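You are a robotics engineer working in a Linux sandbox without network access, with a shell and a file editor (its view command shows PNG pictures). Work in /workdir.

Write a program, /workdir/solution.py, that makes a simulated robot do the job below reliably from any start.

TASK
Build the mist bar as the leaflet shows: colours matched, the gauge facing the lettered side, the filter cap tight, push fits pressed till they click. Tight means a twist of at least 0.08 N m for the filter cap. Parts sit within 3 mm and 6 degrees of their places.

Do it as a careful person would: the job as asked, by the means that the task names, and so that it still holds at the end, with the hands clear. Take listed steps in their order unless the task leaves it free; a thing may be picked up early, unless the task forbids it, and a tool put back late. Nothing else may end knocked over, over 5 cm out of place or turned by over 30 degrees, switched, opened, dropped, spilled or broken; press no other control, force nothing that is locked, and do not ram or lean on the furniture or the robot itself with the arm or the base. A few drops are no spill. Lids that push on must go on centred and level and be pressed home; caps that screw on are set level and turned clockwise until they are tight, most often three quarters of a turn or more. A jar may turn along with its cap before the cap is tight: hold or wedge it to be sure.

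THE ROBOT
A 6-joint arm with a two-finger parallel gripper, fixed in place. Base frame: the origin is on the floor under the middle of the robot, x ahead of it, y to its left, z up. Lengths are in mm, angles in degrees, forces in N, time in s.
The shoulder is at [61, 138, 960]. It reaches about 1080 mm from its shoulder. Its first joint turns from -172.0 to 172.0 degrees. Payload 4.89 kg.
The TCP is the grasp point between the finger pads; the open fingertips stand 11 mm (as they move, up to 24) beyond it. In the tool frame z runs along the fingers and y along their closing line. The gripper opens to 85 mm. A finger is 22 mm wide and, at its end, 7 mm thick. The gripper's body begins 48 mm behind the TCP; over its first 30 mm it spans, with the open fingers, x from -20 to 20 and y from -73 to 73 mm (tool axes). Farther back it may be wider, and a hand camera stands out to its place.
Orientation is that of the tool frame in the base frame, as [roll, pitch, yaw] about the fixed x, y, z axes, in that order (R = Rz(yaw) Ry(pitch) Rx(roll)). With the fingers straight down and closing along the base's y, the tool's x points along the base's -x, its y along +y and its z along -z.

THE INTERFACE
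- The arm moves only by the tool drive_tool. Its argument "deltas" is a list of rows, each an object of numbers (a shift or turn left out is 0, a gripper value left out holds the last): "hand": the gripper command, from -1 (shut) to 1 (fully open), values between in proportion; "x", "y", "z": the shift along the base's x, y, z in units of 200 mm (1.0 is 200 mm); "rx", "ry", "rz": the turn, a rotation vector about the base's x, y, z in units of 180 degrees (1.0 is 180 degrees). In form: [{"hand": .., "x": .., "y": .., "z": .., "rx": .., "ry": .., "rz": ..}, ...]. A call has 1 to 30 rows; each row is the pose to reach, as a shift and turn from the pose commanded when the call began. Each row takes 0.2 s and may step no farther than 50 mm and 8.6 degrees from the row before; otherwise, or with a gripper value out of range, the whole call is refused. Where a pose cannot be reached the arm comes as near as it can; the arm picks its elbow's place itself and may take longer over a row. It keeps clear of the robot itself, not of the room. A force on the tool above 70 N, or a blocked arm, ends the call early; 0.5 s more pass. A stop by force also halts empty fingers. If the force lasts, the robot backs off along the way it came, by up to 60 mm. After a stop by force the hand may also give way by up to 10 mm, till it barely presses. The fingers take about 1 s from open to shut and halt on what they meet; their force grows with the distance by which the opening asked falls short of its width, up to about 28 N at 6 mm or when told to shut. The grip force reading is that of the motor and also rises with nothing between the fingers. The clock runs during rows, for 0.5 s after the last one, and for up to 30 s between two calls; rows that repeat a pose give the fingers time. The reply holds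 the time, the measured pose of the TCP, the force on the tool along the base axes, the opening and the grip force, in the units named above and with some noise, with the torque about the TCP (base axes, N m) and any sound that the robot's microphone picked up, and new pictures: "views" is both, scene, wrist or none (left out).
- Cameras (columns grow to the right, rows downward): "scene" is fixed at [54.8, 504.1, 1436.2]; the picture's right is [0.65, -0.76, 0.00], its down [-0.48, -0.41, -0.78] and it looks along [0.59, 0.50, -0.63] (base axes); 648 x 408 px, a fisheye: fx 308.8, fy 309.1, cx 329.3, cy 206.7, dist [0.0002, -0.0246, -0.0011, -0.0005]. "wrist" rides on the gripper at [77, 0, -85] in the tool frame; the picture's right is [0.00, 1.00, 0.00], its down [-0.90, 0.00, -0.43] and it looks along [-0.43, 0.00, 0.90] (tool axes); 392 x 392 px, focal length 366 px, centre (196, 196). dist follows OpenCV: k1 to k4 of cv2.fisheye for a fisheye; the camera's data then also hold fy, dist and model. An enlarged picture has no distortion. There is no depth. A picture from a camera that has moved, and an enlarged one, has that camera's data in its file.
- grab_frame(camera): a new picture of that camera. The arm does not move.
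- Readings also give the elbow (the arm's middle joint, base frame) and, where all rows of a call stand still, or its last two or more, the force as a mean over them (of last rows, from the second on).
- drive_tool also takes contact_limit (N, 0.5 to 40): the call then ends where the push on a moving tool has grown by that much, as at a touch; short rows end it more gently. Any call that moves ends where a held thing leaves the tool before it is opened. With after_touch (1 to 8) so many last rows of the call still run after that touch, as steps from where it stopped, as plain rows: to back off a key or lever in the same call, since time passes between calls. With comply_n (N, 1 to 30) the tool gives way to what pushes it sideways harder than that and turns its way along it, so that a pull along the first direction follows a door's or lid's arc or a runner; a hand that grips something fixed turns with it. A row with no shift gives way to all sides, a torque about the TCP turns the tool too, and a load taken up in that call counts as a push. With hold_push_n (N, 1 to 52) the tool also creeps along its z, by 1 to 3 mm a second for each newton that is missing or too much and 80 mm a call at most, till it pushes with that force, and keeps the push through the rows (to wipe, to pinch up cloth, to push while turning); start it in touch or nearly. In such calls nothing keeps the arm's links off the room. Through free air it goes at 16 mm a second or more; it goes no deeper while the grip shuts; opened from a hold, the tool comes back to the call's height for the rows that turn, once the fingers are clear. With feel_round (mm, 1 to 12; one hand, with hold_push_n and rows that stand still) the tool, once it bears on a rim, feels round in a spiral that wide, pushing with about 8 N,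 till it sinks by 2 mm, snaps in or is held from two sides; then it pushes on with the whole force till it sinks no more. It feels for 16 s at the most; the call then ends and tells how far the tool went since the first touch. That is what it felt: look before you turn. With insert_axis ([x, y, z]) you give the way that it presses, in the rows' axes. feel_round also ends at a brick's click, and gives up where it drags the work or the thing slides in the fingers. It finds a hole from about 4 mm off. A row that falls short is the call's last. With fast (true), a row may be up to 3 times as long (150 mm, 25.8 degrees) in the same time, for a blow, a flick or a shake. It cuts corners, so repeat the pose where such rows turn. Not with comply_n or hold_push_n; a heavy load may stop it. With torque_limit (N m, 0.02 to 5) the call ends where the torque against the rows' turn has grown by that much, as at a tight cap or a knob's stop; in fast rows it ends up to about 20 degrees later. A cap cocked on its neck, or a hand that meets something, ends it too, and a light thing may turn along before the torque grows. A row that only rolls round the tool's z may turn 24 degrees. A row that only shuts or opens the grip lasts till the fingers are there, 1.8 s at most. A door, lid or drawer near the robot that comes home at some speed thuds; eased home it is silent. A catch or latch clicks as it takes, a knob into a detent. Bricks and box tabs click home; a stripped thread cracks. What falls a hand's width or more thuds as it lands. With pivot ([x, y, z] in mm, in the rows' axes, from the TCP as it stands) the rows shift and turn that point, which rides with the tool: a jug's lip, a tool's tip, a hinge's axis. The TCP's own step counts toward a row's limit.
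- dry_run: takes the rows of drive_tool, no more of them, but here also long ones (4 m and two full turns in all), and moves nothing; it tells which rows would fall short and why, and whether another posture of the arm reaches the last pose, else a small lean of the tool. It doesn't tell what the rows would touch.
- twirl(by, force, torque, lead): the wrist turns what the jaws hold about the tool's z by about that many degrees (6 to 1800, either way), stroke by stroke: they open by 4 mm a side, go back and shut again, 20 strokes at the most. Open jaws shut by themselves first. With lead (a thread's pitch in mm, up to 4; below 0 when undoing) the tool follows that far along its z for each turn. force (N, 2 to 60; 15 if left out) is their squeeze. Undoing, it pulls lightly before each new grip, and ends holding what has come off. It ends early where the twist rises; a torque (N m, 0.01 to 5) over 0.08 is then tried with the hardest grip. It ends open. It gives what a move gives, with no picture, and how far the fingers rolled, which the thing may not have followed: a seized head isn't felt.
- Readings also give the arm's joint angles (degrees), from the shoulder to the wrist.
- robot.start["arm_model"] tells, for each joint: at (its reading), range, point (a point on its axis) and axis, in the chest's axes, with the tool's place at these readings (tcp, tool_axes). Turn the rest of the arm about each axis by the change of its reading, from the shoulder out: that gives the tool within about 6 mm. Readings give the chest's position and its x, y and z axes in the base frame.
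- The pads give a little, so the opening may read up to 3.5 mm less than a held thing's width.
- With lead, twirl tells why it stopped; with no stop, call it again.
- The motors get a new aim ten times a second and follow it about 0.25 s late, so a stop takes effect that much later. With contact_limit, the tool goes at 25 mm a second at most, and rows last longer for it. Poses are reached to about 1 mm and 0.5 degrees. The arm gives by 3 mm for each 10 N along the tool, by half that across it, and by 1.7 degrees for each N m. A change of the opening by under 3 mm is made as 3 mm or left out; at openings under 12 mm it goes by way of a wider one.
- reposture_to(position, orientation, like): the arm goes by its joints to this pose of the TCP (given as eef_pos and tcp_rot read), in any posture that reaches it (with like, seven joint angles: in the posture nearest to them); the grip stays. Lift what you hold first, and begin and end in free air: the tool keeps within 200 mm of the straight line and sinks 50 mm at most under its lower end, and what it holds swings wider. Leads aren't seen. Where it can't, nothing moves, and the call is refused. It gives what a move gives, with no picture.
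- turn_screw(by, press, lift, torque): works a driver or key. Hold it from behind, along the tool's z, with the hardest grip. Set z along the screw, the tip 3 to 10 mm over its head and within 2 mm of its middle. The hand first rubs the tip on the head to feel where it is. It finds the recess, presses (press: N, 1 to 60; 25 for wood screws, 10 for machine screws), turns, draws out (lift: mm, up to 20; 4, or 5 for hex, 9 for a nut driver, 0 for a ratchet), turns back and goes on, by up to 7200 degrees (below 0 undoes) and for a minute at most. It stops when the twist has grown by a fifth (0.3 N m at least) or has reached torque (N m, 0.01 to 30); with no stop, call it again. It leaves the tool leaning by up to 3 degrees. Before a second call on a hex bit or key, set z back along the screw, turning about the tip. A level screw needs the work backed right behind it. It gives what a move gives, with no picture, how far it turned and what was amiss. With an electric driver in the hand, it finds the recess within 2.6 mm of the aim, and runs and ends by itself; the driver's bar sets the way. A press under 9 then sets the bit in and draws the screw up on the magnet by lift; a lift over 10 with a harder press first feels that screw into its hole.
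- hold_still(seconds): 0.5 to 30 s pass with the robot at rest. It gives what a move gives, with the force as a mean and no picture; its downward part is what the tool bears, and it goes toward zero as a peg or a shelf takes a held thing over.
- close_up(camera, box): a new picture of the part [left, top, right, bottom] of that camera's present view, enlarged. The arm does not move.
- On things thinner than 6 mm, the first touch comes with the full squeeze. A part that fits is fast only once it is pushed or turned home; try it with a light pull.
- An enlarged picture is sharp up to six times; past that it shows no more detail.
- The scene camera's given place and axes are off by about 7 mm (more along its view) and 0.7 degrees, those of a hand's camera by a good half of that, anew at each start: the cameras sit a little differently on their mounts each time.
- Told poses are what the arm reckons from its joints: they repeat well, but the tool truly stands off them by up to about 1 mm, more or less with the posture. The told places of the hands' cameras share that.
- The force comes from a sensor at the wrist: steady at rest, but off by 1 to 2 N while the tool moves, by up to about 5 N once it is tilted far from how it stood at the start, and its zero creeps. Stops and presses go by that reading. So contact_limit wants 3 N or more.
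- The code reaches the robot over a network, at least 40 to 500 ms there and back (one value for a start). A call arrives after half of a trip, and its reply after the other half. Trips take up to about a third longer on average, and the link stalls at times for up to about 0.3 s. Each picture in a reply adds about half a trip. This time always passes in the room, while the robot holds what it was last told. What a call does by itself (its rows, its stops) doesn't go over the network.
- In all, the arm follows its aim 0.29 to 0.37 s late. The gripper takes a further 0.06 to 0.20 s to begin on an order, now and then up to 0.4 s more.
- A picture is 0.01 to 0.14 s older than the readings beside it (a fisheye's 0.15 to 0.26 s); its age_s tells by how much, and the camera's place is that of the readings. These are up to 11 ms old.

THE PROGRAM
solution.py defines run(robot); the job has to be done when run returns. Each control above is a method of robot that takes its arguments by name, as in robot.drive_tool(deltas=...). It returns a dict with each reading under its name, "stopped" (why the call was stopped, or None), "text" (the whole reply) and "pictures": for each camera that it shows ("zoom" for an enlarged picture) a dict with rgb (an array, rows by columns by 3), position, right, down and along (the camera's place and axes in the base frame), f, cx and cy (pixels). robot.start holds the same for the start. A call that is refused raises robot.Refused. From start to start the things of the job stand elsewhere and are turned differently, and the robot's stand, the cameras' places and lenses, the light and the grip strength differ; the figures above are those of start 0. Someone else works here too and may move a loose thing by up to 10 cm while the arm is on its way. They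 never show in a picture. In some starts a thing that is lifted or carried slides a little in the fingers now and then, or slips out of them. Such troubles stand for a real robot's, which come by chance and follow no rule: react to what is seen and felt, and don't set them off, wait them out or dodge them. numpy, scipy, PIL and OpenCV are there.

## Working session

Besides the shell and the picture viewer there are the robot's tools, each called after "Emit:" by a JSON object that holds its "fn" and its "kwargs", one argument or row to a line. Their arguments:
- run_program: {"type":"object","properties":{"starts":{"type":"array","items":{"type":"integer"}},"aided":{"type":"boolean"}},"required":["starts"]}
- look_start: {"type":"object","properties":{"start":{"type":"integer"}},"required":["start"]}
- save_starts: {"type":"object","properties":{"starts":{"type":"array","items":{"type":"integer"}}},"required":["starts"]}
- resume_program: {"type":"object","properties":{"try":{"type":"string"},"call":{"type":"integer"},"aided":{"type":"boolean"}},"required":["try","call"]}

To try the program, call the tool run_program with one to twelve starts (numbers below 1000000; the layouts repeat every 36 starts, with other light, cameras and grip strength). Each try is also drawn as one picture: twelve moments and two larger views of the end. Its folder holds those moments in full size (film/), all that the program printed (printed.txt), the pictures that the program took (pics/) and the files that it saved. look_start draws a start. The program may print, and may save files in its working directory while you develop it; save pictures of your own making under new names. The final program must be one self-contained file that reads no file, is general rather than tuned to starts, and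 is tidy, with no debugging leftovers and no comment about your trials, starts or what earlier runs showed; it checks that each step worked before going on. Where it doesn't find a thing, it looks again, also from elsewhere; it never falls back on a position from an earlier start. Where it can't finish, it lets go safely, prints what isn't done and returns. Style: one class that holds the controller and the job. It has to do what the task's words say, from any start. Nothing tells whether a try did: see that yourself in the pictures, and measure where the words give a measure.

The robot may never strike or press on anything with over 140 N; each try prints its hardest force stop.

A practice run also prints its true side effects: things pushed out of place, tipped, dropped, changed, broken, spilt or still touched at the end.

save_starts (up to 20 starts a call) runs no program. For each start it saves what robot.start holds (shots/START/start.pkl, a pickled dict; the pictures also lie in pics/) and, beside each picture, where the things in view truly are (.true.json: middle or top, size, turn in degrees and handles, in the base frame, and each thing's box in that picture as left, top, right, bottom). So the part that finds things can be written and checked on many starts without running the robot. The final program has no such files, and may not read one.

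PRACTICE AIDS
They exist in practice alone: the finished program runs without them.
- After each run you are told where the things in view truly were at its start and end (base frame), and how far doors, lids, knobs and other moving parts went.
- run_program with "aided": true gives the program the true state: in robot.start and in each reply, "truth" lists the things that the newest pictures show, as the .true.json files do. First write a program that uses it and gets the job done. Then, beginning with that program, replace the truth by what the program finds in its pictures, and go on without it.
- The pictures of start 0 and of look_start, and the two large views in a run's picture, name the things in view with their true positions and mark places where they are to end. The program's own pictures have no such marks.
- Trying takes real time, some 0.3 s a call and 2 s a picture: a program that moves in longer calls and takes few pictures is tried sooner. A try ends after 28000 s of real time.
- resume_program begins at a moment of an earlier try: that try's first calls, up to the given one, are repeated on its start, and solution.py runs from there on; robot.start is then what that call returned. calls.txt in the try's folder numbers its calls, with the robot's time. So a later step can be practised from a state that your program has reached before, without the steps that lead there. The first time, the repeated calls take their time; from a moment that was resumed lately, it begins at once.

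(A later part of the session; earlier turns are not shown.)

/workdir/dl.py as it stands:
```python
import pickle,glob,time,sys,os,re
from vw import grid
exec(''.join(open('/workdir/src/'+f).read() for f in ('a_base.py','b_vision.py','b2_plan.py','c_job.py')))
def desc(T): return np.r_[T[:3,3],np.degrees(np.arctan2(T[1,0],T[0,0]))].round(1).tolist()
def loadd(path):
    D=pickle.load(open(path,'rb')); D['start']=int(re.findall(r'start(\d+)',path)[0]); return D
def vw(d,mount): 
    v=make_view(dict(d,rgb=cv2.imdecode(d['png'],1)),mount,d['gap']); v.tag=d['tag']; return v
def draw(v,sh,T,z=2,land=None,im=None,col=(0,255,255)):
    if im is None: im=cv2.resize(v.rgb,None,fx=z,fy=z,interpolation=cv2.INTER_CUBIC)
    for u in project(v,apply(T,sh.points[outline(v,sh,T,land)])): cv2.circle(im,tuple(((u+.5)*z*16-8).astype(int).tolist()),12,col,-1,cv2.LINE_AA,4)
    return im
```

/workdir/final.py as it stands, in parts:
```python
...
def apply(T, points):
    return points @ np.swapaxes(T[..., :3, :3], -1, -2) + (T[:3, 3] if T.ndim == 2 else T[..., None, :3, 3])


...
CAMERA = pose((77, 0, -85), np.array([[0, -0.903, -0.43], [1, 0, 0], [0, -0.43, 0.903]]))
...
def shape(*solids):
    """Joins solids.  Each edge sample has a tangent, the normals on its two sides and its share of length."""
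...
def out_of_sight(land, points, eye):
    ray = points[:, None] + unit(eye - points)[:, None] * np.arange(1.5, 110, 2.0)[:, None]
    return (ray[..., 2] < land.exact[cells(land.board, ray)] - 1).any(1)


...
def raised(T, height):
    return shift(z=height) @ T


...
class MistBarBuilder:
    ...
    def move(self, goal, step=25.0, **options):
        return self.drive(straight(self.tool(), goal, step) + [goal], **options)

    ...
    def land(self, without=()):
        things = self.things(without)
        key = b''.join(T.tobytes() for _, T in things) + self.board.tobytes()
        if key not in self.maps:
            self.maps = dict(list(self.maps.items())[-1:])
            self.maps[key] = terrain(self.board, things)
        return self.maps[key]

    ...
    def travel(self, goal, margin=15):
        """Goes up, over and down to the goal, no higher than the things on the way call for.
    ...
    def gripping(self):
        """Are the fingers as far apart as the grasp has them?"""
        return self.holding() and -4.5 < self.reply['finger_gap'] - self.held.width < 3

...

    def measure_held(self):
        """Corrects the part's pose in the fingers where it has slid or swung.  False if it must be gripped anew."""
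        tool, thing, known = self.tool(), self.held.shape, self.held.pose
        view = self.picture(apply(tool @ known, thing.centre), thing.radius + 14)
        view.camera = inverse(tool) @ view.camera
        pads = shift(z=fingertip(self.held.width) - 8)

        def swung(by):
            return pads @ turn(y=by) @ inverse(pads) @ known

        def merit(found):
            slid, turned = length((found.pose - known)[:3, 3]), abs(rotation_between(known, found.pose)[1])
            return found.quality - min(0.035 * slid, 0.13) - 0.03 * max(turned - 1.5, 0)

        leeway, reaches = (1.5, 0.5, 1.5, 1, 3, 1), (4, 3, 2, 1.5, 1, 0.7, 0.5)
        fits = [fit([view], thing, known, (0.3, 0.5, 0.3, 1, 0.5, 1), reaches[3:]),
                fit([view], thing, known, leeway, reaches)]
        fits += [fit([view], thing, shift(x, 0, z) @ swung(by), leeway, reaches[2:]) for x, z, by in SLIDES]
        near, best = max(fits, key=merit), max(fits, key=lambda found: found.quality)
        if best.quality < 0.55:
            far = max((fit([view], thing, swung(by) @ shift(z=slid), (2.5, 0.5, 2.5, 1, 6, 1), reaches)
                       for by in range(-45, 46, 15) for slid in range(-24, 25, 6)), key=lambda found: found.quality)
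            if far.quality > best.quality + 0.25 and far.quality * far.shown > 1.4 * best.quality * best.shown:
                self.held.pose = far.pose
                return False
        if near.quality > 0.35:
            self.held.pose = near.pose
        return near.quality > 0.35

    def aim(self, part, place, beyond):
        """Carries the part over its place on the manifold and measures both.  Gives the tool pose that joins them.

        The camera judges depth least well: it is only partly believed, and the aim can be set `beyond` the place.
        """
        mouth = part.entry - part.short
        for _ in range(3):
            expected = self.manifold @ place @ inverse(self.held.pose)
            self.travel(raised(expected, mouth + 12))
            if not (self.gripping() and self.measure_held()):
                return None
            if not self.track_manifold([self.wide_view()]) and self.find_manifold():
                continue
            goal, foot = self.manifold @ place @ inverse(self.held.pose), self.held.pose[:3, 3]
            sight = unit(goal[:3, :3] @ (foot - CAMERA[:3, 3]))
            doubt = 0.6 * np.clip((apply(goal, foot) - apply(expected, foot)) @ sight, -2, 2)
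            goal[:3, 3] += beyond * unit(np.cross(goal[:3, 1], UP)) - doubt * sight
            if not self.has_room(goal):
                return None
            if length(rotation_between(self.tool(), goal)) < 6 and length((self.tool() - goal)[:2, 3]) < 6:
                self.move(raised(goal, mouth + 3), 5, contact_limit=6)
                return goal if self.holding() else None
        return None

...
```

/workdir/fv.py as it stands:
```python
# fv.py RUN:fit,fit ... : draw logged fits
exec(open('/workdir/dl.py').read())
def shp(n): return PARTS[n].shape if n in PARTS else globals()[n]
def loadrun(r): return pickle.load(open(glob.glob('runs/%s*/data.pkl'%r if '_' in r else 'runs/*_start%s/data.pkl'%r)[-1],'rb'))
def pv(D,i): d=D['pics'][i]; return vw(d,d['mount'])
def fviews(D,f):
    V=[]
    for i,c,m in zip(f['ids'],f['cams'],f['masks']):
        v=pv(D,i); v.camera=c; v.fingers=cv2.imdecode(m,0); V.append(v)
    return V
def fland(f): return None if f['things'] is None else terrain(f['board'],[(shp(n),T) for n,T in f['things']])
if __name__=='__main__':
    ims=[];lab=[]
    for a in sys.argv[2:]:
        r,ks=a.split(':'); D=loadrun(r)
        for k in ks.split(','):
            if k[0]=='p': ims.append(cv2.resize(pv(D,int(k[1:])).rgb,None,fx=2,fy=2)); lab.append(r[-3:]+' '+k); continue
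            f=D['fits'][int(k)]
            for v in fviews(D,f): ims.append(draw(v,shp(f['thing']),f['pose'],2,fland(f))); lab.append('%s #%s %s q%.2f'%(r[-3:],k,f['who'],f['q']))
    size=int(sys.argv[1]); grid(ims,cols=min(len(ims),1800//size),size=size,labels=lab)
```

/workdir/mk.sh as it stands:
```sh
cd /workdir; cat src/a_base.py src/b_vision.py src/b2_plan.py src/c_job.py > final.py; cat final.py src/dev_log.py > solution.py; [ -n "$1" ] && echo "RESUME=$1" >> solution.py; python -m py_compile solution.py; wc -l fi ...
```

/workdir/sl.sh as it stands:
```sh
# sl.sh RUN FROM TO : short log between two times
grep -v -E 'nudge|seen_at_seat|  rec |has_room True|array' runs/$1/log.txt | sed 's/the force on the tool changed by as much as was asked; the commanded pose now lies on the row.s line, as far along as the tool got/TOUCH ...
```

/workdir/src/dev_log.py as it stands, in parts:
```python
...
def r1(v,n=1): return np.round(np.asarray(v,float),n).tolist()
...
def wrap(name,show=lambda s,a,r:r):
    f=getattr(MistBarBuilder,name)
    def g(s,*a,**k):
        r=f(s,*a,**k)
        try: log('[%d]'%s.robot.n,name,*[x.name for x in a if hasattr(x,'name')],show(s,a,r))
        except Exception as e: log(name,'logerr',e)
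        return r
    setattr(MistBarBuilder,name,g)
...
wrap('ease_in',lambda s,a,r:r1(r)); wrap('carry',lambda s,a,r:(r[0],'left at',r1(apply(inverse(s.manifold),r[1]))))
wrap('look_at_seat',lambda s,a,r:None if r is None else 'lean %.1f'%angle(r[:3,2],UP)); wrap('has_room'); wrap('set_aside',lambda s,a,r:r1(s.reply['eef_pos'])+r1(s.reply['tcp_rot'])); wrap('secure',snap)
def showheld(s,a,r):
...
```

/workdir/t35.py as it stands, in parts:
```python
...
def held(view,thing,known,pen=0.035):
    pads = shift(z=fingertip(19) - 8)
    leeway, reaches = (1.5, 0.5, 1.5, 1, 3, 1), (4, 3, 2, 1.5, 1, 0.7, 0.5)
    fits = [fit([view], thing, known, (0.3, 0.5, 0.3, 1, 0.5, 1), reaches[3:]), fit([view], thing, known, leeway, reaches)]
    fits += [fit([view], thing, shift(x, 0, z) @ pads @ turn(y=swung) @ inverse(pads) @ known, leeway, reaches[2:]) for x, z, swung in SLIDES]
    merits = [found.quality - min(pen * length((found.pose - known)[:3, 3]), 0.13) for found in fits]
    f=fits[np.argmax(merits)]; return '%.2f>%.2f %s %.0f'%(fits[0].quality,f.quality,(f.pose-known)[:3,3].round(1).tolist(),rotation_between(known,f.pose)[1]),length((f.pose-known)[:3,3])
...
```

```bash
cd /workdir && grep -v -E 'nudge|seen_at_seat|has_room True|array' runs/041_start3095/log.txt | sed 's/the force on the tool changed by as much as was asked; the commanded pose now lies on the row.s line, as far along as the tool got/TOUCH/; s/np.float64//g' | cut -c1-170 | head -60; sh sl.sh 040_start3126 1080 1200 | head -50; sh sl.sh 040_start3099 1190 1250 | head
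```

```text
 902.0 [298] secure None
 946.5   fit#0 track_manifold MANIFOLD_TOP q0.82 shown 549 d [0.1, 0.0, 0.3] rot [0.0, 0.0, 0.0]
 991.2   fit#1 track_manifold MANIFOLD_TOP q0.92 shown 961 d [0.1, -0.1, -0.3] rot [-0.0, -0.0, -0.0]
1041.5   fit#2 track_manifold MANIFOLD_TOP q0.85 shown 997 d [-0.1, 0.0, 0.2] rot [0.0, -0.0, 0.0]
1041.5 [330] search_top red nozzle False
1090.8   rec red nozzle q0.83 c0.67 m632 [628.5, 455.1, 810.0] tilt 89 pics [16, 17]
1090.8 [338] search red nozzle True
1090.8 [338] plan red nozzle tilt 37>52 w19 cost2.8/9.1 open 35,35 final
1099.7   fit#3 pick red nozzle q0.94 shown 112 d [-0.0, -0.0, 0.0] rot [0.0, 0.0, -0.3]
1103.6 [342] lower (-0.4, 'F', [1.9, -3.5, -0.2], 'gap', 34.8)
1108.0 [344] pick red nozzle True
1116.0   fit#4 measure_held red nozzle q0.93 shown 83 d [-0.6, 0.5, -0.5] rot [0.6, 0.1, -0.8]
1116.0 [347] measure_held (np.True_, '#4', 'q0 0.93', 'best', [0], [(0.93)], 'tip', [-0.6, 0.2, -0.5], 'rot', [0.6, 0.1, -0.8])
1116.0   fit#5 track_manifold MANIFOLD_TOP q0.70 shown 374 d [-0.1, 0.1, -0.0] rot [0.0, 0.0, -0.1]
1120.2     call 351 drive_tool stopped in row 4: TOUCH F [1.0, -3.4, -0.7] gap 19.2
1121.8 [351] lower (6.3, 'F', [1.0, 0.9, 0.7], 'gap', 19.2)
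1126.4 [354] ease_in 5.6
1129.5     call 357 drive_tool heard: snap F [-0.6, -5.7, 9.6] gap 18.9
1131.0 [357] ease_in 4.9
1135.5 [360] insert red nozzle True
1135.5 [360] fit_in red nozzle True
1139.4 [362] carry red nozzle (True, 'left at', [-24.6, 0.2, 41.1])
1154.7   fit#6 track_manifold MANIFOLD_TOP q0.87 shown 1029 d [0.2, 0.2, -0.0] rot [0.0, 0.0, 0.1]
1154.7 [367] look_at_seat red nozzle lean 0.2
1154.7 [367] confirm red nozzle True
1154.7 [367] add red nozzle True
1154.7 [367] plan yellow nozzle tilt 29>60 w19 cost2.7/9.2 open 35,35 final
1162.4   fit#9 pick red nozzle q0.84 shown 169 d [2.0, -0.4, -0.0] rot [0.0, -0.0, 0.3]
1166.4 [371] lower (0.4, 'F', [1.5, 1.9, 1.1], 'gap', 34.8)
1170.7 [373] pick yellow nozzle True
1178.9   fit#10 measure_held red nozzle q0.73 shown 136 d [0.1, 0.1, 0.3] rot [0.1, -0.2, -0.1]
1178.9 [376] measure_held (np.True_, '#10', 'q0 0.73', 'best', [0], [(0.73)], 'tip', [0.1, 0.0, 0.3], 'rot', [0.1, -0.2, -0.1])
1178.9   fit#11 track_manifold MANIFOLD_TOP q0.89 shown 420 d [-0.3, -0.8, 0.3] rot [0.0, -0.0, -0.0]
1183.2     call 380 drive_tool stopped in row 3: TOUCH F [-2.5, 0.6, 0.9] gap 18.9
1184.5 [380] lower (8.7, 'F', [-0.8, -0.2, 0.2], 'gap', 18.9)
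1190.6 [384] ease_in 4.6
1192.2     call 386 drive_tool heard: snap F [-3.0, -0.9, 8.4] gap 18.9
1193.7 [386] ease_in 5.2
1195.2 [387] insert yellow nozzle True
1195.2 [387] fit_in yellow nozzle True
1199.5 [389] carry yellow nozzle (True, 'left at', [24.8, 0.6, 53.5])
1214.0   fit#12 track_manifold MANIFOLD_TOP q0.88 shown 1153 d [0.2, 0.7, -0.1] rot [-0.0, -0.0, 0.0]
1214.0 [394] look_at_seat yellow nozzle lean 2.7
1224.5 [397] lower (0.2, 'F', [0.1, -0.5, -0.2], 'gap', 35.2)
1237.8 [405] straighten yellow nozzle None
1251.1   fit#15 track_manifold MANIFOLD_TOP q0.83 shown 1157 d [0.1, -0.0, -0.6] rot [0.0, -0.0, 0.0]
1251.1 [410] look_at_seat yellow nozzle lean 0.7
1251.1 [410] confirm yellow nozzle True
1251.1 [410] add yellow nozzle True
1251.1 [410] plan blue nozzle tilt 0>0 w19 cost2.0/14.6 open 35,35 halt [743.1, 200.2, 741.5, 151.3, 90.0]
1268.8   fit#18 pick red nozzle q0.94 shown 124 d [0.1, -1.8, -0.0] rot [0.0, -0.0, 0.1]
1272.8 [414] lower (-0.3, 'F', [-0.3, 0.3, -0.5], 'gap', 34.8)
1277.3 [416] pick blue nozzle True
1281.5   fit#19 measure_held red nozzle q0.94 shown 81 d [-0.1, 0.7, -0.0] rot [0.0, 0.0, -0.2]
1281.5 [419] measure_held (np.True_, '#19', 'q0 0.94', 'best', [2], [(0.94)], 'tip', [-0.1, 0.7, 0.1], 'rot', [0.0, -0.1, -0.2])
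1283.7     call 421 drive_tool stopped in row 6: TOUCH F [-0.3, 0.3, 0.2] gap 18.9
1285.8     call 422 drive_tool stopped in row 2: TOUCH F [0.0, 0.1, -0.1] gap 18.9
1287.0 [422] lower (2.9, 'F', [0.9, -0.6, 0.0], 'gap', 18.9)
1287.0 [422] lay_down True
1290.5 [424] carry blue nozzle (True, 'left at', [181.3, -93.7, -28.1])
1089.3   fit#61 pick gauge q0.81 shown 151 d [-0.0, 0.4, -0.3] rot [-0.0, 0.0, -0.1]
1093.4 [373] lower (0.1, 'F', [2.8, -1.4, -1.0], 'gap', 56.4)
1097.9 [375] pick gauge True
1107.9   fit#62 measure_held gauge q0.73 shown 108 d [-0.1, 1.1, 0.2] rot [0.7, 0.4, 0.5]
1107.9 [378] measure_held (np.True_, '#62', 'q0 0.73', 'best', [9], [(0.8)], 'tip', [-1.1, 0.7, 1.3], 'rot', [0.9, -0.2, 0.6])
1110.1     call 380 drive_tool stopped in row 5: TOUCH F [1.4, -1.4, 1.5] gap 40.1
1112.1     call 381 drive_tool stopped in row 2: TOUCH F [1.5, -1.2, 1.3] gap 40.1
1113.5 [381] lower (2.2, 'F', [3.4, -1.8, -1.1], 'gap', 40.1)
1113.5 [381] lay_down True
1117.3 [383] carry gauge (True, 'left at', [18.4, -245.8, -7.7])
1117.3 [383] plan gauge tilt 15>15 w18 cost1.4/5.6 open 34,34 final
1124.1   fit#63 pick gauge q0.85 shown 162 d [-0.3, -0.1, -0.0] rot [0.0, -0.0, 0.1]
1128.9 [387] lower (-0.5, 'F', [1.8, -1.1, -2.0], 'gap', 34.3)
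1133.5 [389] pick gauge True
1139.0   fit#64 measure_held gauge q0.21 shown 120 d [0.2, 0.4, 0.1] rot [1.3, -0.3, 0.6]
1139.0 [392] measure_held (np.True_, '#64', 'q0 0.21', 'best', [3], [(0.4)], 'tip', [-1.6, -0.3, 2.6], 'rot', [1.4, -2.2, 0.5])
1139.0   fit#65 track_manifold MANIFOLD_TOP q0.89 shown 254 d [0.3, 0.0, 0.2] rot [0.0, -0.0, 0.0]
1145.1     call 396 drive_tool stopped in row 3: TOUCH F [0.3, -0.6, 0.6] gap 18.0
1146.5 [396] lower (14.5, 'F', [0.5, -0.2, 0.6], 'gap', 18.0)
1151.2 [399] ease_in 14.5
1151.2     call 400 drive_tool  [32.5, 71.5, 0.0, 28.7, 113.9, 91.6, 11.4]|elbow: [395.9, 223.2, 1095.0]|joints allow a turn about the tool's z of: [160.0, -180.0]|the tool went since the fi
1164.2     call 406 drive_tool heard: snap F [-0.9, 0.5, 17.0] gap 18.0
1165.8 [406] ease_in 0.7
1165.8 [406] ease_in 5.7
1173.7 [411] insert gauge True
1173.7 [411] fit_in gauge True
1177.4 [413] carry gauge (True, 'left at', [125.9, -0.7, 17.3])
1193.9   fit#66 track_manifold MANIFOLD_TOP q0.67 shown 636 d [0.1, 0.1, 0.1] rot [-0.0, 0.0, -0.1]
1193.9 [418] look_at_seat gauge lean 0.2
1193.9 [418] confirm gauge True
1193.9 [418] add gauge True
1190.8 [440] carry gauge (True, 'left at', [125.1, -0.7, 17.7])
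1204.5   fit#67 track_manifold MANIFOLD_TOP q0.71 shown 773 d [-0.3, -0.4, -0.1] rot [-0.0, -0.0, -0.1]
1204.5 [445] look_at_seat gauge lean 0.5
1204.5 [445] confirm gauge True
1204.5 [445] add gauge True
1204.5     call 446 drive_tool out of reach, approached as far as the arm can: row 2 (row 2: joint 3 at its end (1 is at the shoulder); short by 18.0 mm and 0.0 degrees) F [-0.3, -0.5, -0.4]
1220.7   fit#86 track_manifold MANIFOLD_TOP q0.81 shown 968 d [0.3, -0.1, -0.1] rot [-0.0, -0.0, -0.0]
1220.7 [451] look_at_seat red nozzle lean 0.3
1233.6   fit#89 track_manifold MANIFOLD_TOP q0.78 shown 1069 d [-0.1, -0.1, 0.2] rot [-0.0, -0.0, -0.1]
1233.6 [456] look_at_seat yellow nozzle lean 0.3
```

```bash
cd /workdir && python fv.py 440 040_start3126:64,65 039_start3090:62 025_start3054:62
```

```text
(no output)
```

View /workdir/tmp/a.png

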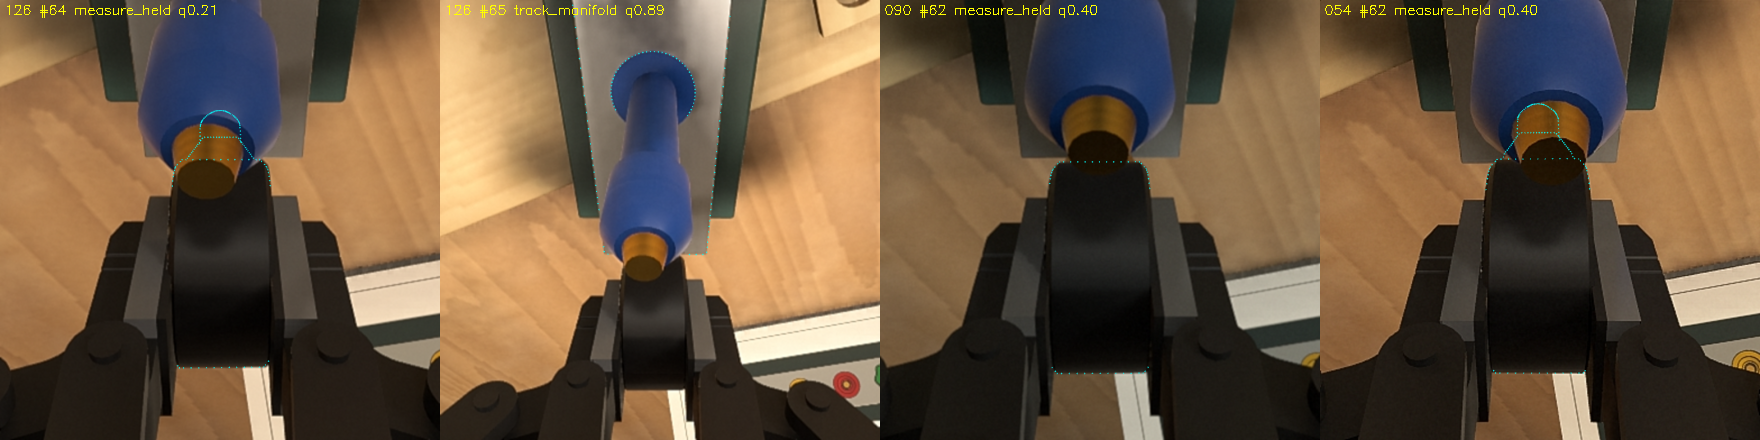

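```bash
cd /workdir && python - <<'E'
p='src/c_job.py'; s=open(p).read()
s=s.replace('''            self.travel(raised(expected, mouth + 12))
            if not (self.gripping() and self.measure_held()):
                return None
''','''            self.travel(self.unhidden(raised(expected, mouth + 12)))
            if not (self.gripping() and self.measure_held()):
                return None
            self.move(raised(expected, mouth + 12), 5, contact_limit=6)
''')
s=s.replace('''    def measure_held(self):''','''    def unhidden(self, tool):
        """The tool pose, raised till nothing on the bench hides the held part from the camera."""
        skin = apply(self.held.pose, self.held.shape.skin[::19])
        while out_of_sight(self.land(), apply(tool, skin), (tool @ CAMERA)[:3, 3]).any():
            tool = raised(tool, 8)
        return tool

    def measure_held(self):''')
open(p,'w').write(s)
p='src/dev_log.py'; s=open(p).read()
s=s.replace("wrap('has_room');","wrap('has_room'); wrap('unhidden',lambda s,a,r:r1(r[2,3]-a[0][2,3]));")
open(p,'w').write(s)
E
sh mk.sh; awk 'length>120' final.py; cp final.py tmp/final_v14.py
```

```text
1666 final.py
```

Emit:
{"fn": "run_program", "kwargs": {
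  "starts": [3103,3104,3105,3106,3107,3108,3109,3130,3131,3162]
}}

```text
start 3103: the program ran to its end; ended at 1215 s after 480 calls; force stops 0; side effects: none; picture: runs/042_start3103/film.png
truly, at the start (base frame, mm): mist bar manifold middle [635.0, 621.0, 760.0], turned -44.0 degrees; filter cartridge middle [524.0, 486.0, 728.0], turned 136.0 degrees; riser pipe middle [870.0, 398.0, 739.0], turned -162.0 degrees; mist nozzle middle [597.0, 380.0, 729.0], turned 152.0 degrees; riser pipe middle [818.0, 407.0, 763.0], turned -44.0 degrees; mist nozzle middle [753.0, 297.0, 741.0], turned -86.0 degrees; riser pipe middle [861.0, 365.0, 769.0], turned -44.0 degrees; mist nozzle middle [484.0, 505.0, 729.0], turned 167.0 degrees; filter cap middle [388.0, 826.0, 747.0], turned -113.0 degrees; valve wheel middle [695.0, 700.0, 743.0], turned -105.0 degrees; pressure gauge middle [532.0, 810.0, 741.0], turned 82.0 degrees
truly, at the end (base frame, mm): mist bar manifold middle [635.0, 621.0, 760.0], turned -44.0 degrees; riser pipe middle [621.0, 635.0, 782.0], turned -21.0 degrees; mist nozzle middle [621.0, 635.0, 811.0], turned 129.0 degrees; riser pipe middle [657.0, 600.0, 788.0], turned -4.0 degrees; mist nozzle middle [657.0, 600.0, 823.0], turned 115.0 degrees; riser pipe middle [693.0, 565.0, 794.0], turned -23.0 degrees; mist nozzle middle [693.0, 565.0, 835.0], turned -53.0 degrees; filter cap middle [550.0, 704.0, 786.0], turned -102.0 degrees; valve wheel middle [585.0, 670.0, 789.0], turned -179.0 degrees; pressure gauge middle [729.0, 530.0, 788.0], turned -45.0 degrees; mist bar board middle [646.0, 624.0, 732.0], turned -44.0 degrees
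truly, parts that move: saucers drawer slides from 0 (shut) to 270 (open) mm: 0 at the start, 0 to 0 on the way, 0 at the end
The mist bar is built.
final leans [0.2, 0.3, 0.6]

start 3104: the program ran to its end; ended at 952 s after 388 calls; force stops 0; side effects: none; picture: runs/042_start3104/film.png
truly, at the start (base frame, mm): mist bar manifold middle [545.0, 516.0, 760.0], turned 158.0 degrees; filter cartridge middle [430.0, 716.0, 754.0], turned 70.0 degrees; riser pipe middle [725.0, 320.0, 739.0], turned 70.0 degrees; mist nozzle middle [790.0, 287.0, 741.0], turned 85.0 degrees; riser pipe middle [735.0, 243.0, 763.0], turned -47.0 degrees; mist nozzle middle [619.0, 219.0, 741.0], turned 50.0 degrees; riser pipe middle [776.0, 199.0, 769.0], turned -47.0 degrees; mist nozzle middle [496.0, 342.0, 741.0], turned 44.0 degrees; filter cap middle [327.0, 602.0, 747.0], turned 64.0 degrees; valve wheel middle [763.0, 513.0, 732.0], turned -45.0 degrees; pressure gauge middle [350.0, 501.0, 741.0], turned 34.0 degrees
truly, at the end (base frame, mm): mist bar manifold middle [545.0, 516.0, 760.0], turned 158.0 degrees; riser pipe middle [563.0, 509.0, 782.0], turned 91.0 degrees; mist nozzle middle [563.0, 509.0, 811.0], turned -122.0 degrees; riser pipe middle [517.0, 527.0, 788.0], turned -29.0 degrees; mist nozzle middle [517.0, 527.0, 823.0], turned -152.0 degrees; riser pipe middle [470.0, 546.0, 794.0], turned -2.0 degrees; mist nozzle middle [470.0, 546.0, 835.0], turned -154.0 degrees; valve wheel middle [609.0, 490.0, 789.0], turned -68.0 degrees; pressure gauge middle [424.0, 565.0, 788.0], turned 158.0 degrees; mist bar board middle [573.0, 468.0, 732.0], turned -47.0 degrees
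The mist bar is built.
final leans [0.3, 0.5, 1.7]

start 3105: the program ran to its end; ended at 1202 s after 448 calls; force stops 0; side effects: none; picture: runs/042_start3105/film.png
truly, at the start (base frame, mm): mist bar manifold middle [644.0, 439.0, 760.0], turned 139.0 degrees; filter cartridge middle [739.0, 615.0, 754.0], turned -141.0 degrees; riser pipe middle [857.0, 267.0, 739.0], turned -104.0 degrees; mist nozzle middle [940.0, 280.0, 741.0], turned 41.0 degrees; riser pipe middle [851.0, 222.0, 763.0], turned -46.0 degrees; mist nozzle middle [645.0, 293.0, 741.0], turned 53.0 degrees; riser pipe middle [892.0, 179.0, 769.0], turned -46.0 degrees; mist nozzle middle [820.0, 300.0, 741.0], turned -137.0 degrees; filter cap middle [645.0, 611.0, 747.0], turned 158.0 degrees; valve wheel middle [531.0, 385.0, 743.0], turned 11.0 degrees; pressure gauge middle [571.0, 685.0, 741.0], turned 151.0 degrees
truly, at the end (base frame, mm): mist bar manifold middle [644.0, 439.0, 760.0], turned 139.0 degrees; riser pipe middle [659.0, 426.0, 782.0], turned -178.0 degrees; mist nozzle middle [659.0, 426.0, 811.0], turned -160.0 degrees; riser pipe middle [621.0, 459.0, 788.0], turned -27.0 degrees; mist nozzle middle [621.0, 459.0, 823.0], turned 166.0 degrees; riser pipe middle [584.0, 492.0, 794.0], turned -29.0 degrees; mist nozzle middle [584.0, 492.0, 835.0], turned 112.0 degrees; filter cap middle [734.0, 360.0, 786.0], turned 136.0 degrees; valve wheel middle [697.0, 393.0, 789.0], turned -41.0 degrees; pressure gauge middle [546.0, 525.0, 788.0], turned 139.0 degrees; mist bar board middle [687.0, 446.0, 732.0], turned -46.0 degrees
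truly, parts that move: saucers drawer slides from 0 (shut) to 270 (open) mm: 0 at the start, 0 to 0 on the way, 0 at the end
The mist bar is built.
final leans [0.6, 0.4, 0.5]

start 3106: the program ran to its end; ended at 1101 s after 449 calls; force stops 0; side effects: none; picture: runs/042_start3106/film.png
truly, at the start (base frame, mm): mist bar manifold middle [509.0, 577.0, 760.0], turned -54.0 degrees; filter cartridge middle [179.0, 596.0, 742.0], turned -54.0 degrees; riser pipe middle [713.0, 357.0, 739.0], turned 64.0 degrees; mist nozzle middle [739.0, 533.0, 741.0], turned 68.0 degrees; riser pipe middle [705.0, 297.0, 763.0], turned -44.0 degrees; mist nozzle middle [808.0, 355.0, 741.0], turned 39.0 degrees; riser pipe middle [748.0, 256.0, 769.0], turned -44.0 degrees; mist nozzle middle [745.0, 214.0, 741.0], turned 55.0 degrees; filter cap middle [199.0, 664.0, 747.0], turned 20.0 degrees; valve wheel middle [361.0, 438.0, 732.0], turned -132.0 degrees; pressure gauge middle [450.0, 405.0, 741.0], turned -143.0 degrees
truly, at the end (base frame, mm): mist bar manifold middle [509.0, 577.0, 760.0], turned -54.0 degrees; riser pipe middle [497.0, 592.0, 782.0], turned -131.0 degrees; mist nozzle middle [497.0, 592.0, 811.0], turned -107.0 degrees; riser pipe middle [527.0, 552.0, 788.0], turned -19.0 degrees; mist nozzle middle [527.0, 552.0, 823.0], turned -108.0 degrees; riser pipe middle [557.0, 512.0, 794.0], turned -6.0 degrees; mist nozzle middle [557.0, 512.0, 835.0], turned -140.0 degrees; filter cap middle [438.0, 673.0, 786.0], turned 15.0 degrees; valve wheel middle [468.0, 633.0, 789.0], turned -53.0 degrees; pressure gauge middle [586.0, 472.0, 788.0], turned -54.0 degrees; mist bar board middle [531.0, 513.0, 732.0], turned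 -44.0 degrees
The mist bar is built.
final leans [0.3, 0.4, 0.3]

start 3107: the program ran to its end; ended at 1088 s after 446 calls; force stops 0; side effects: none; picture: runs/042_start3107/film.png
truly, at the start (base frame, mm): mist bar manifold middle [628.0, 459.0, 760.0], turned -45.0 degrees; filter cartridge middle [349.0, 645.0, 754.0], turned 74.0 degrees; riser pipe middle [743.0, 275.0, 739.0], turned -44.0 degrees; mist nozzle middle [795.0, 453.0, 741.0], turned -97.0 degrees; riser pipe middle [808.0, 243.0, 763.0], turned -45.0 degrees; mist nozzle middle [459.0, 378.0, 729.0], turned -81.0 degrees; riser pipe middle [851.0, 200.0, 769.0], turned -45.0 degrees; mist nozzle middle [585.0, 263.0, 729.0], turned -139.0 degrees; filter cap middle [558.0, 692.0, 747.0], turned 11.0 degrees; valve wheel middle [723.0, 649.0, 731.0], turned 162.0 degrees; pressure gauge middle [479.0, 506.0, 741.0], turned -9.0 degrees; mist bar board middle [639.0, 462.0, 732.0], turned -45.0 degrees
truly, at the end (base frame, mm): mist bar manifold middle [627.0, 459.0, 760.0], turned -45.0 degrees; riser pipe middle [613.0, 472.0, 782.0], turned -143.0 degrees; mist nozzle middle [613.0, 472.0, 811.0], turned 135.0 degrees; riser pipe middle [649.0, 437.0, 788.0], turned -11.0 degrees; mist nozzle middle [649.0, 437.0, 823.0], turned -138.0 degrees; riser pipe middle [684.0, 402.0, 794.0], turned -20.0 degrees; mist nozzle middle [684.0, 402.0, 835.0], turned -46.0 degrees; filter cap middle [542.0, 543.0, 786.0], turned 8.0 degrees; valve wheel middle [578.0, 507.0, 789.0], turned 91.0 degrees; pressure gauge middle [720.0, 367.0, 788.0], turned -45.0 degrees; mist bar board middle [639.0, 462.0, 732.0], turned -45.0 degrees
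truly, parts that move: saucers drawer slides from 0 (shut) to 270 (open) mm: 0 at the start, 0 to 0 on the way, 0 at the end
The mist bar is built.
final leans [0.3, 0.4, 0.8]

start 3108: the program ran to its end; ended at 1117 s after 472 calls; force stops 0; side effects: none; picture: runs/042_start3108/film.png
truly, at the start (base frame, mm): mist bar manifold middle [675.0, 533.0, 760.0], turned -52.0 degrees; filter cartridge middle [525.0, 692.0, 754.0], turned -155.0 degrees; riser pipe middle [874.0, 335.0, 739.0], turned 118.0 degrees; mist nozzle middle [563.0, 358.0, 729.0], turned 152.0 degrees; riser pipe middle [847.0, 289.0, 763.0], turned -47.0 degrees; mist nozzle middle [865.0, 432.0, 741.0], turned 180.0 degrees; riser pipe middle [887.0, 245.0, 769.0], turned -47.0 degrees; mist nozzle middle [659.0, 422.0, 741.0], turned 88.0 degrees; filter cap middle [520.0, 753.0, 747.0], turned -172.0 degrees; valve wheel middle [639.0, 736.0, 743.0], turned -82.0 degrees; pressure gauge middle [430.0, 758.0, 741.0], turned -174.0 degrees; mist bar board middle [686.0, 515.0, 732.0], turned -47.0 degrees
truly, at the end (base frame, mm): mist bar manifold middle [675.0, 533.0, 760.0], turned -52.0 degrees; riser pipe middle [663.0, 548.0, 782.0], turned -131.0 degrees; mist nozzle middle [663.0, 548.0, 811.0], turned 123.0 degrees; riser pipe middle [694.0, 509.0, 788.0], turned -42.0 degrees; mist nozzle middle [694.0, 509.0, 823.0], turned -137.0 degrees; riser pipe middle [725.0, 470.0, 794.0], turned -46.0 degrees; mist nozzle middle [725.0, 470.0, 835.0], turned 142.0 degrees; filter cap middle [602.0, 627.0, 786.0], turned -165.0 degrees; valve wheel middle [632.0, 588.0, 789.0], turned -141.0 degrees; pressure gauge middle [756.0, 430.0, 788.0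], turned -52.0 degrees; mist bar board middle [686.0, 515.0, 732.0], turned -47.0 degrees
truly, parts that move: saucers drawer slides from 0 (shut) to 270 (open) mm: 0 at the start, 0 to 0 on the way, 0 at the end
The mist bar is built.
final leans [0.4, 0.2, 0.4]

start 3109: the program ran to its end; ended at 1165 s after 439 calls; force stops 0; side effects: none; picture: runs/042_start3109/film.png
truly, at the start (base frame, mm): mist bar manifold middle [543.0, 538.0, 760.0], turned -42.0 degrees; filter cartridge middle [394.0, 716.0, 754.0], turned -96.0 degrees; riser pipe middle [728.0, 270.0, 739.0], turned -60.0 degrees; mist nozzle middle [846.0, 355.0, 741.0], turned 95.0 degrees; riser pipe middle [737.0, 333.0, 763.0], turned -42.0 degrees; mist nozzle middle [783.0, 166.0, 729.0], turned 134.0 degrees; riser pipe middle [782.0, 294.0, 769.0], turned -42.0 degrees; mist nozzle middle [499.0, 429.0, 741.0], turned 55.0 degrees; filter cap middle [258.0, 616.0, 747.0], turned 137.0 degrees; valve wheel middle [524.0, 758.0, 743.0], turned -106.0 degrees; pressure gauge middle [598.0, 588.0, 741.0], turned -164.0 degrees; mist bar board middle [554.0, 542.0, 732.0], turned -42.0 degrees
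truly, at the end (base frame, mm): mist bar manifold middle [542.0, 537.0, 760.0], turned -42.0 degrees; riser pipe middle [528.0, 550.0, 782.0], turned -109.0 degrees; mist nozzle middle [528.0, 550.0, 811.0], turned -128.0 degrees; riser pipe middle [565.0, 517.0, 788.0], turned -25.0 degrees; mist nozzle middle [565.0, 517.0, 823.0], turned -126.0 degrees; riser pipe middle [603.0, 484.0, 794.0], turned -27.0 degrees; mist nozzle middle [602.0, 484.0, 835.0], turned 157.0 degrees; filter cap middle [453.0, 617.0, 786.0], turned 128.0 degrees; valve wheel middle [490.0, 584.0, 789.0], turned -177.0 degrees; pressure gauge middle [640.0, 451.0, 788.0], turned -41.0 degrees; mist bar board middle [554.0, 542.0, 732.0], turned -42.0 degrees; mist bar leaflet middle [854.0, 768.0, 853.0], turned -56.0 degrees
The mist bar is built.
final leans [0.2, 0.5, 0.9]

start 3130: the program ran to its end; ended at 1017 s after 419 calls; force stops 0; side effects: none; picture: runs/042_start3130/film.png
truly, at the start (base frame, mm): mist bar manifold middle [548.0, 407.0, 760.0], turned -65.0 degrees; filter cartridge middle [551.0, 583.0, 754.0], turned 20.0 degrees; riser pipe middle [736.0, 284.0, 739.0], turned -151.0 degrees; mist nozzle middle [768.0, 385.0, 741.0], turned -106.0 degrees; riser pipe middle [761.0, 224.0, 763.0], turned -44.0 degrees; mist nozzle middle [841.0, 278.0, 741.0], turned -60.0 degrees; riser pipe middle [804.0, 183.0, 769.0], turned -44.0 degrees; mist nozzle middle [734.0, 55.0, 729.0], turned -91.0 degrees; filter cap middle [453.0, 667.0, 747.0], turned 98.0 degrees; valve wheel middle [562.0, 654.0, 743.0], turned 74.0 degrees; pressure gauge middle [274.0, 535.0, 741.0], turned -107.0 degrees; mist bar board middle [586.0, 439.0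, 732.0], turned -44.0 degrees
truly, at the end (base frame, mm): mist bar manifold middle [548.0, 407.0, 760.0], turned -64.0 degrees; riser pipe middle [540.0, 424.0, 782.0], turned -137.0 degrees; mist nozzle middle [540.0, 424.0, 811.0], turned 8.0 degrees; riser pipe middle [561.0, 379.0, 788.0], turned -34.0 degrees; mist nozzle middle [561.0, 379.0, 823.0], turned -174.0 degrees; riser pipe middle [583.0, 334.0, 794.0], turned -48.0 degrees; mist nozzle middle [583.0, 334.0, 835.0], turned -173.0 degrees; filter cap middle [496.0, 515.0, 786.0], turned 101.0 degrees; valve wheel middle [518.0, 469.0, 789.0], turned 116.0 degrees; pressure gauge middle [604.0, 289.0, 788.0], turned -64.0 degrees; mist bar board middle [586.0, 439.0, 732.0], turned -44.0 degrees
The mist bar is built.
final leans [0.6, 0.6, 0.9]

start 3131: the program ran to its end; ended at 1100 s after 449 calls; force stops 0; side effects: none; picture: runs/042_start3131/film.png
truly, at the start (base frame, mm): mist bar manifold middle [672.0, 396.0, 760.0], turned -47.0 degrees; filter cartridge middle [533.0, 537.0, 754.0], turned 168.0 degrees; riser pipe middle [832.0, 230.0, 739.0], turned 72.0 degrees; mist nozzle middle [908.0, 302.0, 741.0], turned -121.0 degrees; riser pipe middle [844.0, 174.0, 763.0], turned -47.0 degrees; mist nozzle middle [685.0, 492.0, 741.0], turned 71.0 degrees; riser pipe middle [885.0, 130.0, 769.0], turned -47.0 degrees; mist nozzle middle [816.0, 272.0, 741.0], turned -173.0 degrees; filter cap middle [327.0, 561.0, 747.0], turned 76.0 degrees; valve wheel middle [925.0, 213.0, 743.0], turned 81.0 degrees; pressure gauge middle [461.0, 604.0, 741.0], turned -166.0 degrees
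truly, at the end (base frame, mm): mist bar manifold middle [672.0, 397.0, 760.0], turned -47.0 degrees; riser pipe middle [659.0, 411.0, 782.0], turned -88.0 degrees; mist nozzle middle [659.0, 411.0, 811.0], turned 107.0 degrees; riser pipe middle [693.0, 374.0, 788.0], turned -42.0 degrees; mist nozzle middle [693.0, 374.0, 823.0], turned -141.0 degrees; riser pipe middle [727.0, 338.0, 794.0], turned -40.0 degrees; mist nozzle middle [727.0, 338.0, 835.0], turned -30.0 degrees; filter cap middle [591.0, 484.0, 786.0], turned 50.0 degrees; valve wheel middle [625.0, 448.0, 789.0], turned 43.0 degrees; pressure gauge middle [761.0, 301.0, 788.0], turned -47.0 degrees; mist bar board middle [683.0, 399.0, 732.0], turned -47.0 degrees
truly, parts that move: saucers drawer slides from 0 (shut) to 270 (open) mm: 0 at the start, 0 to 0 on the way, 0 at the end
The mist bar is built.
final leans [0.4, 0.5, 1.0]

start 3162: the program ran to its end; ended at 1052 s after 420 calls; force stops 0; side effects: none; picture: runs/042_start3162/film.png
truly, at the start (base frame, mm): mist bar manifold middle [666.0, 572.0, 760.0], turned 20.0 degrees; filter cartridge middle [450.0, 512.0, 754.0], turned -1.0 degrees; riser pipe middle [768.0, 304.0, 739.0], turned 109.0 degrees; mist nozzle middle [698.0, 370.0, 741.0], turned 54.0 degrees; riser pipe middle [773.0, 349.0, 763.0], turned -45.0 degrees; mist nozzle middle [409.0, 487.0, 729.0], turned 1.0 degrees; riser pipe middle [815.0, 306.0, 769.0], turned -45.0 degrees; mist nozzle middle [730.0, 166.0, 729.0], turned 10.0 degrees; filter cap middle [518.0, 729.0, 747.0], turned -29.0 degrees; valve wheel middle [536.0, 393.0, 736.0], turned 143.0 degrees; pressure gauge middle [417.0, 603.0, 741.0], turned -104.0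 degrees; mist bar board middle [603.0, 568.0, 732.0], turned -45.0 degrees
truly, at the end (base frame, mm): mist bar manifold middle [666.0, 572.0, 760.0], turned 20.0 degrees; riser pipe middle [647.0, 565.0, 782.0], turned -61.0 degrees; mist nozzle middle [647.0, 565.0, 811.0], turned 168.0 degrees; riser pipe middle [694.0, 582.0, 788.0], turned -26.0 degrees; mist nozzle middle [694.0, 582.0, 823.0], turned 132.0 degrees; riser pipe middle [741.0, 599.0, 794.0], turned -35.0 degrees; mist nozzle middle [741.0, 600.0, 835.0], turned -84.0 degrees; filter cap middle [553.0, 531.0, 786.0], turned -52.0 degrees; valve wheel middle [600.0, 548.0, 789.0], turned 111.0 degrees; pressure gauge middle [788.0, 617.0, 788.0], turned 20.0 degrees; mist bar board middle [603.0, 568.0, 732.0], turned -45.0 degrees; mist bar leaflet middle [889.0, 900.0, 853.0], turned -52.0 degrees
The mist bar is built.
final leans [0.4, 0.7, 1.5]
```

```bash
cd /workdir; python st.py 042 30 | cut -c1-260 | head -30; grep -H unhidden runs/042*/log.txt | grep -v ' 0.0$' | cut -c1-120; python t49.py 2>&1 | grep ^042 | cut -c1-170
```

```text
start3103 1214.4 116 plans 14 | 349.4 ASIDE ynoz; 372.5 search True; held#61 ggau 19>19 w40 q0.54>0.89 d3.7 r4
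start3104 951.6 95 plans 10 | pick#9 fcap q0.67
start3105 1201.2 119 plans 14 | pick#9 fcap q0.67; pick#47 ynoz q0.00; 874.1 pick False; 892.2 search True
start3106 1101.0 110 plans 13 | 302.5 ASIDE rnoz; 322.2 search True; pick#10 fcap q0.69; pick#16 vwhe q0.60
start3107 1088.1 109 plans 14 | SLIP@618.0 yris; 620.3 ASIDE yris; 642.2 search True; pick#60 ggau q0.07; 930.6 pick False; 949.6 search True
start3108 1117.3 111 plans 15 | pick#9 fcap q0.68; SLIP@867.9 bnoz; 871.1 ASIDE bnoz; 891.6 search True
start3109 1165.1 123 plans 13 | pick#3 fcar q0.65; pick#9 fcap q0.68; held#48 ynoz 51>38 w19 q0.50>0.7 d3.2 r1; pick#53 bnoz q0.00; 944.7 pick False; 959.0 search True; feel bnoz; pick#63 ggau q0.67
start3130 1016.9 105 plans 12 | 
start3131 1100.0 109 plans 14 | pick#23 rris q0.23; 575.7 pick False; 594.7 search True
start3162 1051.7 109 plans 12 | held#54 bnoz 30>60 w19 q0.54>0.82 d3.7 r4; feel bnoz
find_bench [0.47 0.48 0.5  0.51 0.6 ]
calibrate [0.55 0.64 0.77 0.84 0.88]
get_bearings [0.45 0.47 0.49 0.57 0.67]
pick [0.   0.67 0.76 0.88 0.95]
measure_held [0.48 0.6  0.67 0.78 0.9 ]
track_manifold [0.48 0.64 0.7  0.83 0.9 ]
seen_at_seat [0.08 0.13 0.18 0.66 0.82]
cartridge [0, 0, 0, 0, 0, 0, 0, 0, 0, 0]
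cap [0, 0, 0, 0, 0, 0, 0, 0, 0, 0]
wheel [16, 20, 21, 22, 22, 23, 24, 25, 25, 25]
riser [14, 14, 14, 14, 14, 14, 14, 15, 15, 15, 15, 15, 15, 15, 15, 16, 16, 16, 16, 16, 16, 17, 17, 17, 17, 17, 18, 18, 18, 18]
nozzle [11, 12, 12, 12, 12, 12, 12, 12, 12, 12, 12, 12, 13, 13, 13, 13, 13, 13, 13, 13, 13, 13, 14, 14, 14, 14, 14, 14, 14, 15]
gauge [0, 0, 0, 0, 0, 0, 16, 17, 18, 18, 19, 20, 20, 20, 21, 21]
runs/042_start3162/log.txt: 965.9 [379] unhidden 16.0
042_start3107 yellow riser     row 9 drop at [146 -60  85] found [194 -48  31] rolled 49 near edge y -209
042_start3108 blue nozzle      row 14 drop at [  3 -85  50] found [-14 -84  13] rolled 17 near edge y -249
```

```bash
cd /workdir && python fv.py 440 042_start3103:61 042_start3109:48,54,55,56 042_start3162:54,55,63; sh sl.sh 042_start3109 955 1030 | head -30; sh sl.sh 042_start3162 865 925 | head -30
```

```text
 959.0 [349] search blue nozzle True
 959.0 [349] plan blue nozzle tilt 44>45 w19 cost2.3/8.8 open 35,35 final
 966.7   fit#54 pick red nozzle q0.86 shown 131 d [-0.4, -0.2, -0.1] rot [0.0, 0.0, 0.1]
 970.3 [353] lower (0.4, 'F', [-1.6, 0.4, 0.5], 'gap', 35.7)
 974.5 [355] pick blue nozzle True
 974.5 [355] unhidden 0.0
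 982.9   fit#55 measure_held red nozzle q0.81 shown 101 d [-0.2, -0.3, 0.1] rot [0.2, 0.3, 0.2]
 982.9 [358] measure_held (np.True_, '#55', 'q0 0.81', 'best', [2], [(0.89)], 'tip', [-1.0, -0.2, 1.3], 'rot', [-0.0, 0.1, 0.0])
 984.5   fit#56 track_manifold MANIFOLD_TOP q0.57 shown 546 d [1.8, 0.0, 0.5] rot [0.0, 0.0, -0.3]
 987.7     call 363 drive_tool stopped in row 3: TOUCH F [-1.1, -0.9, 1.4] gap 18.9
 989.0 [363] lower (9.8, 'F', [-0.1, 0.3, 0.6], 'gap', 18.9)
 991.8 [365] ease_in 9.7
 991.8     call 366 drive_tool 8, 55.8, 0.0, 52.4, 73.8, 59.6, 35.2]|elbow: [387.9, 125.8, 1199.1]|joints allow a turn about the tool's z of: [140.0, -210.0]|the tool went since the first to
1005.3     call 370 drive_tool heard: snap F [-2.6, -1.2, 9.6] gap 18.9
1006.7 [370] ease_in 0.8
1006.7 [370] ease_in 5.8
1009.6 [372] insert blue nozzle True
1009.6 [372] fit_in blue nozzle True
1013.0 [374] carry blue nozzle (True, 'left at', [76.6, -0.7, 64.6])
1028.2   fit#57 track_manifold MANIFOLD_TOP q0.58 shown 1006 d [-1.8, -0.6, -0.8] rot [0.0, 0.0, 0.2]
1028.2 [379] look_at_seat blue nozzle lean 0.6
1028.2 [379] confirm blue nozzle True
1028.2 [379] add blue nozzle True
1028.2 [379] plan gauge tilt 30>60 w40 cost2.2/14.4 open 56,56 port
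 880.7     call 350 drive_tool heard: snap F [-1.7, 0.5, 11.1] gap 18.8
 882.1 [350] ease_in 0.5
 882.1 [350] ease_in 5.5
 886.2 [353] insert blue nozzle True
 886.2 [353] fit_in blue nozzle True
 890.0 [355] carry blue nozzle (True, 'left at', [76.1, 3.0, 65.3])
 901.9   fit#56 track_manifold MANIFOLD_TOP q0.73 shown 985 d [0.6, 0.1, -0.6] rot [-0.0, 0.0, 0.1]
 901.9 [359] look_at_seat blue nozzle lean 1.9
 901.9 [359] confirm blue nozzle True
 901.9 [359] add blue nozzle True
 901.9 [359] plan gauge tilt 44>45 w40 cost1.8/13.5 open 56,56 halt [773.4, 349.6, 733.0, 0.0, 0.0]
```

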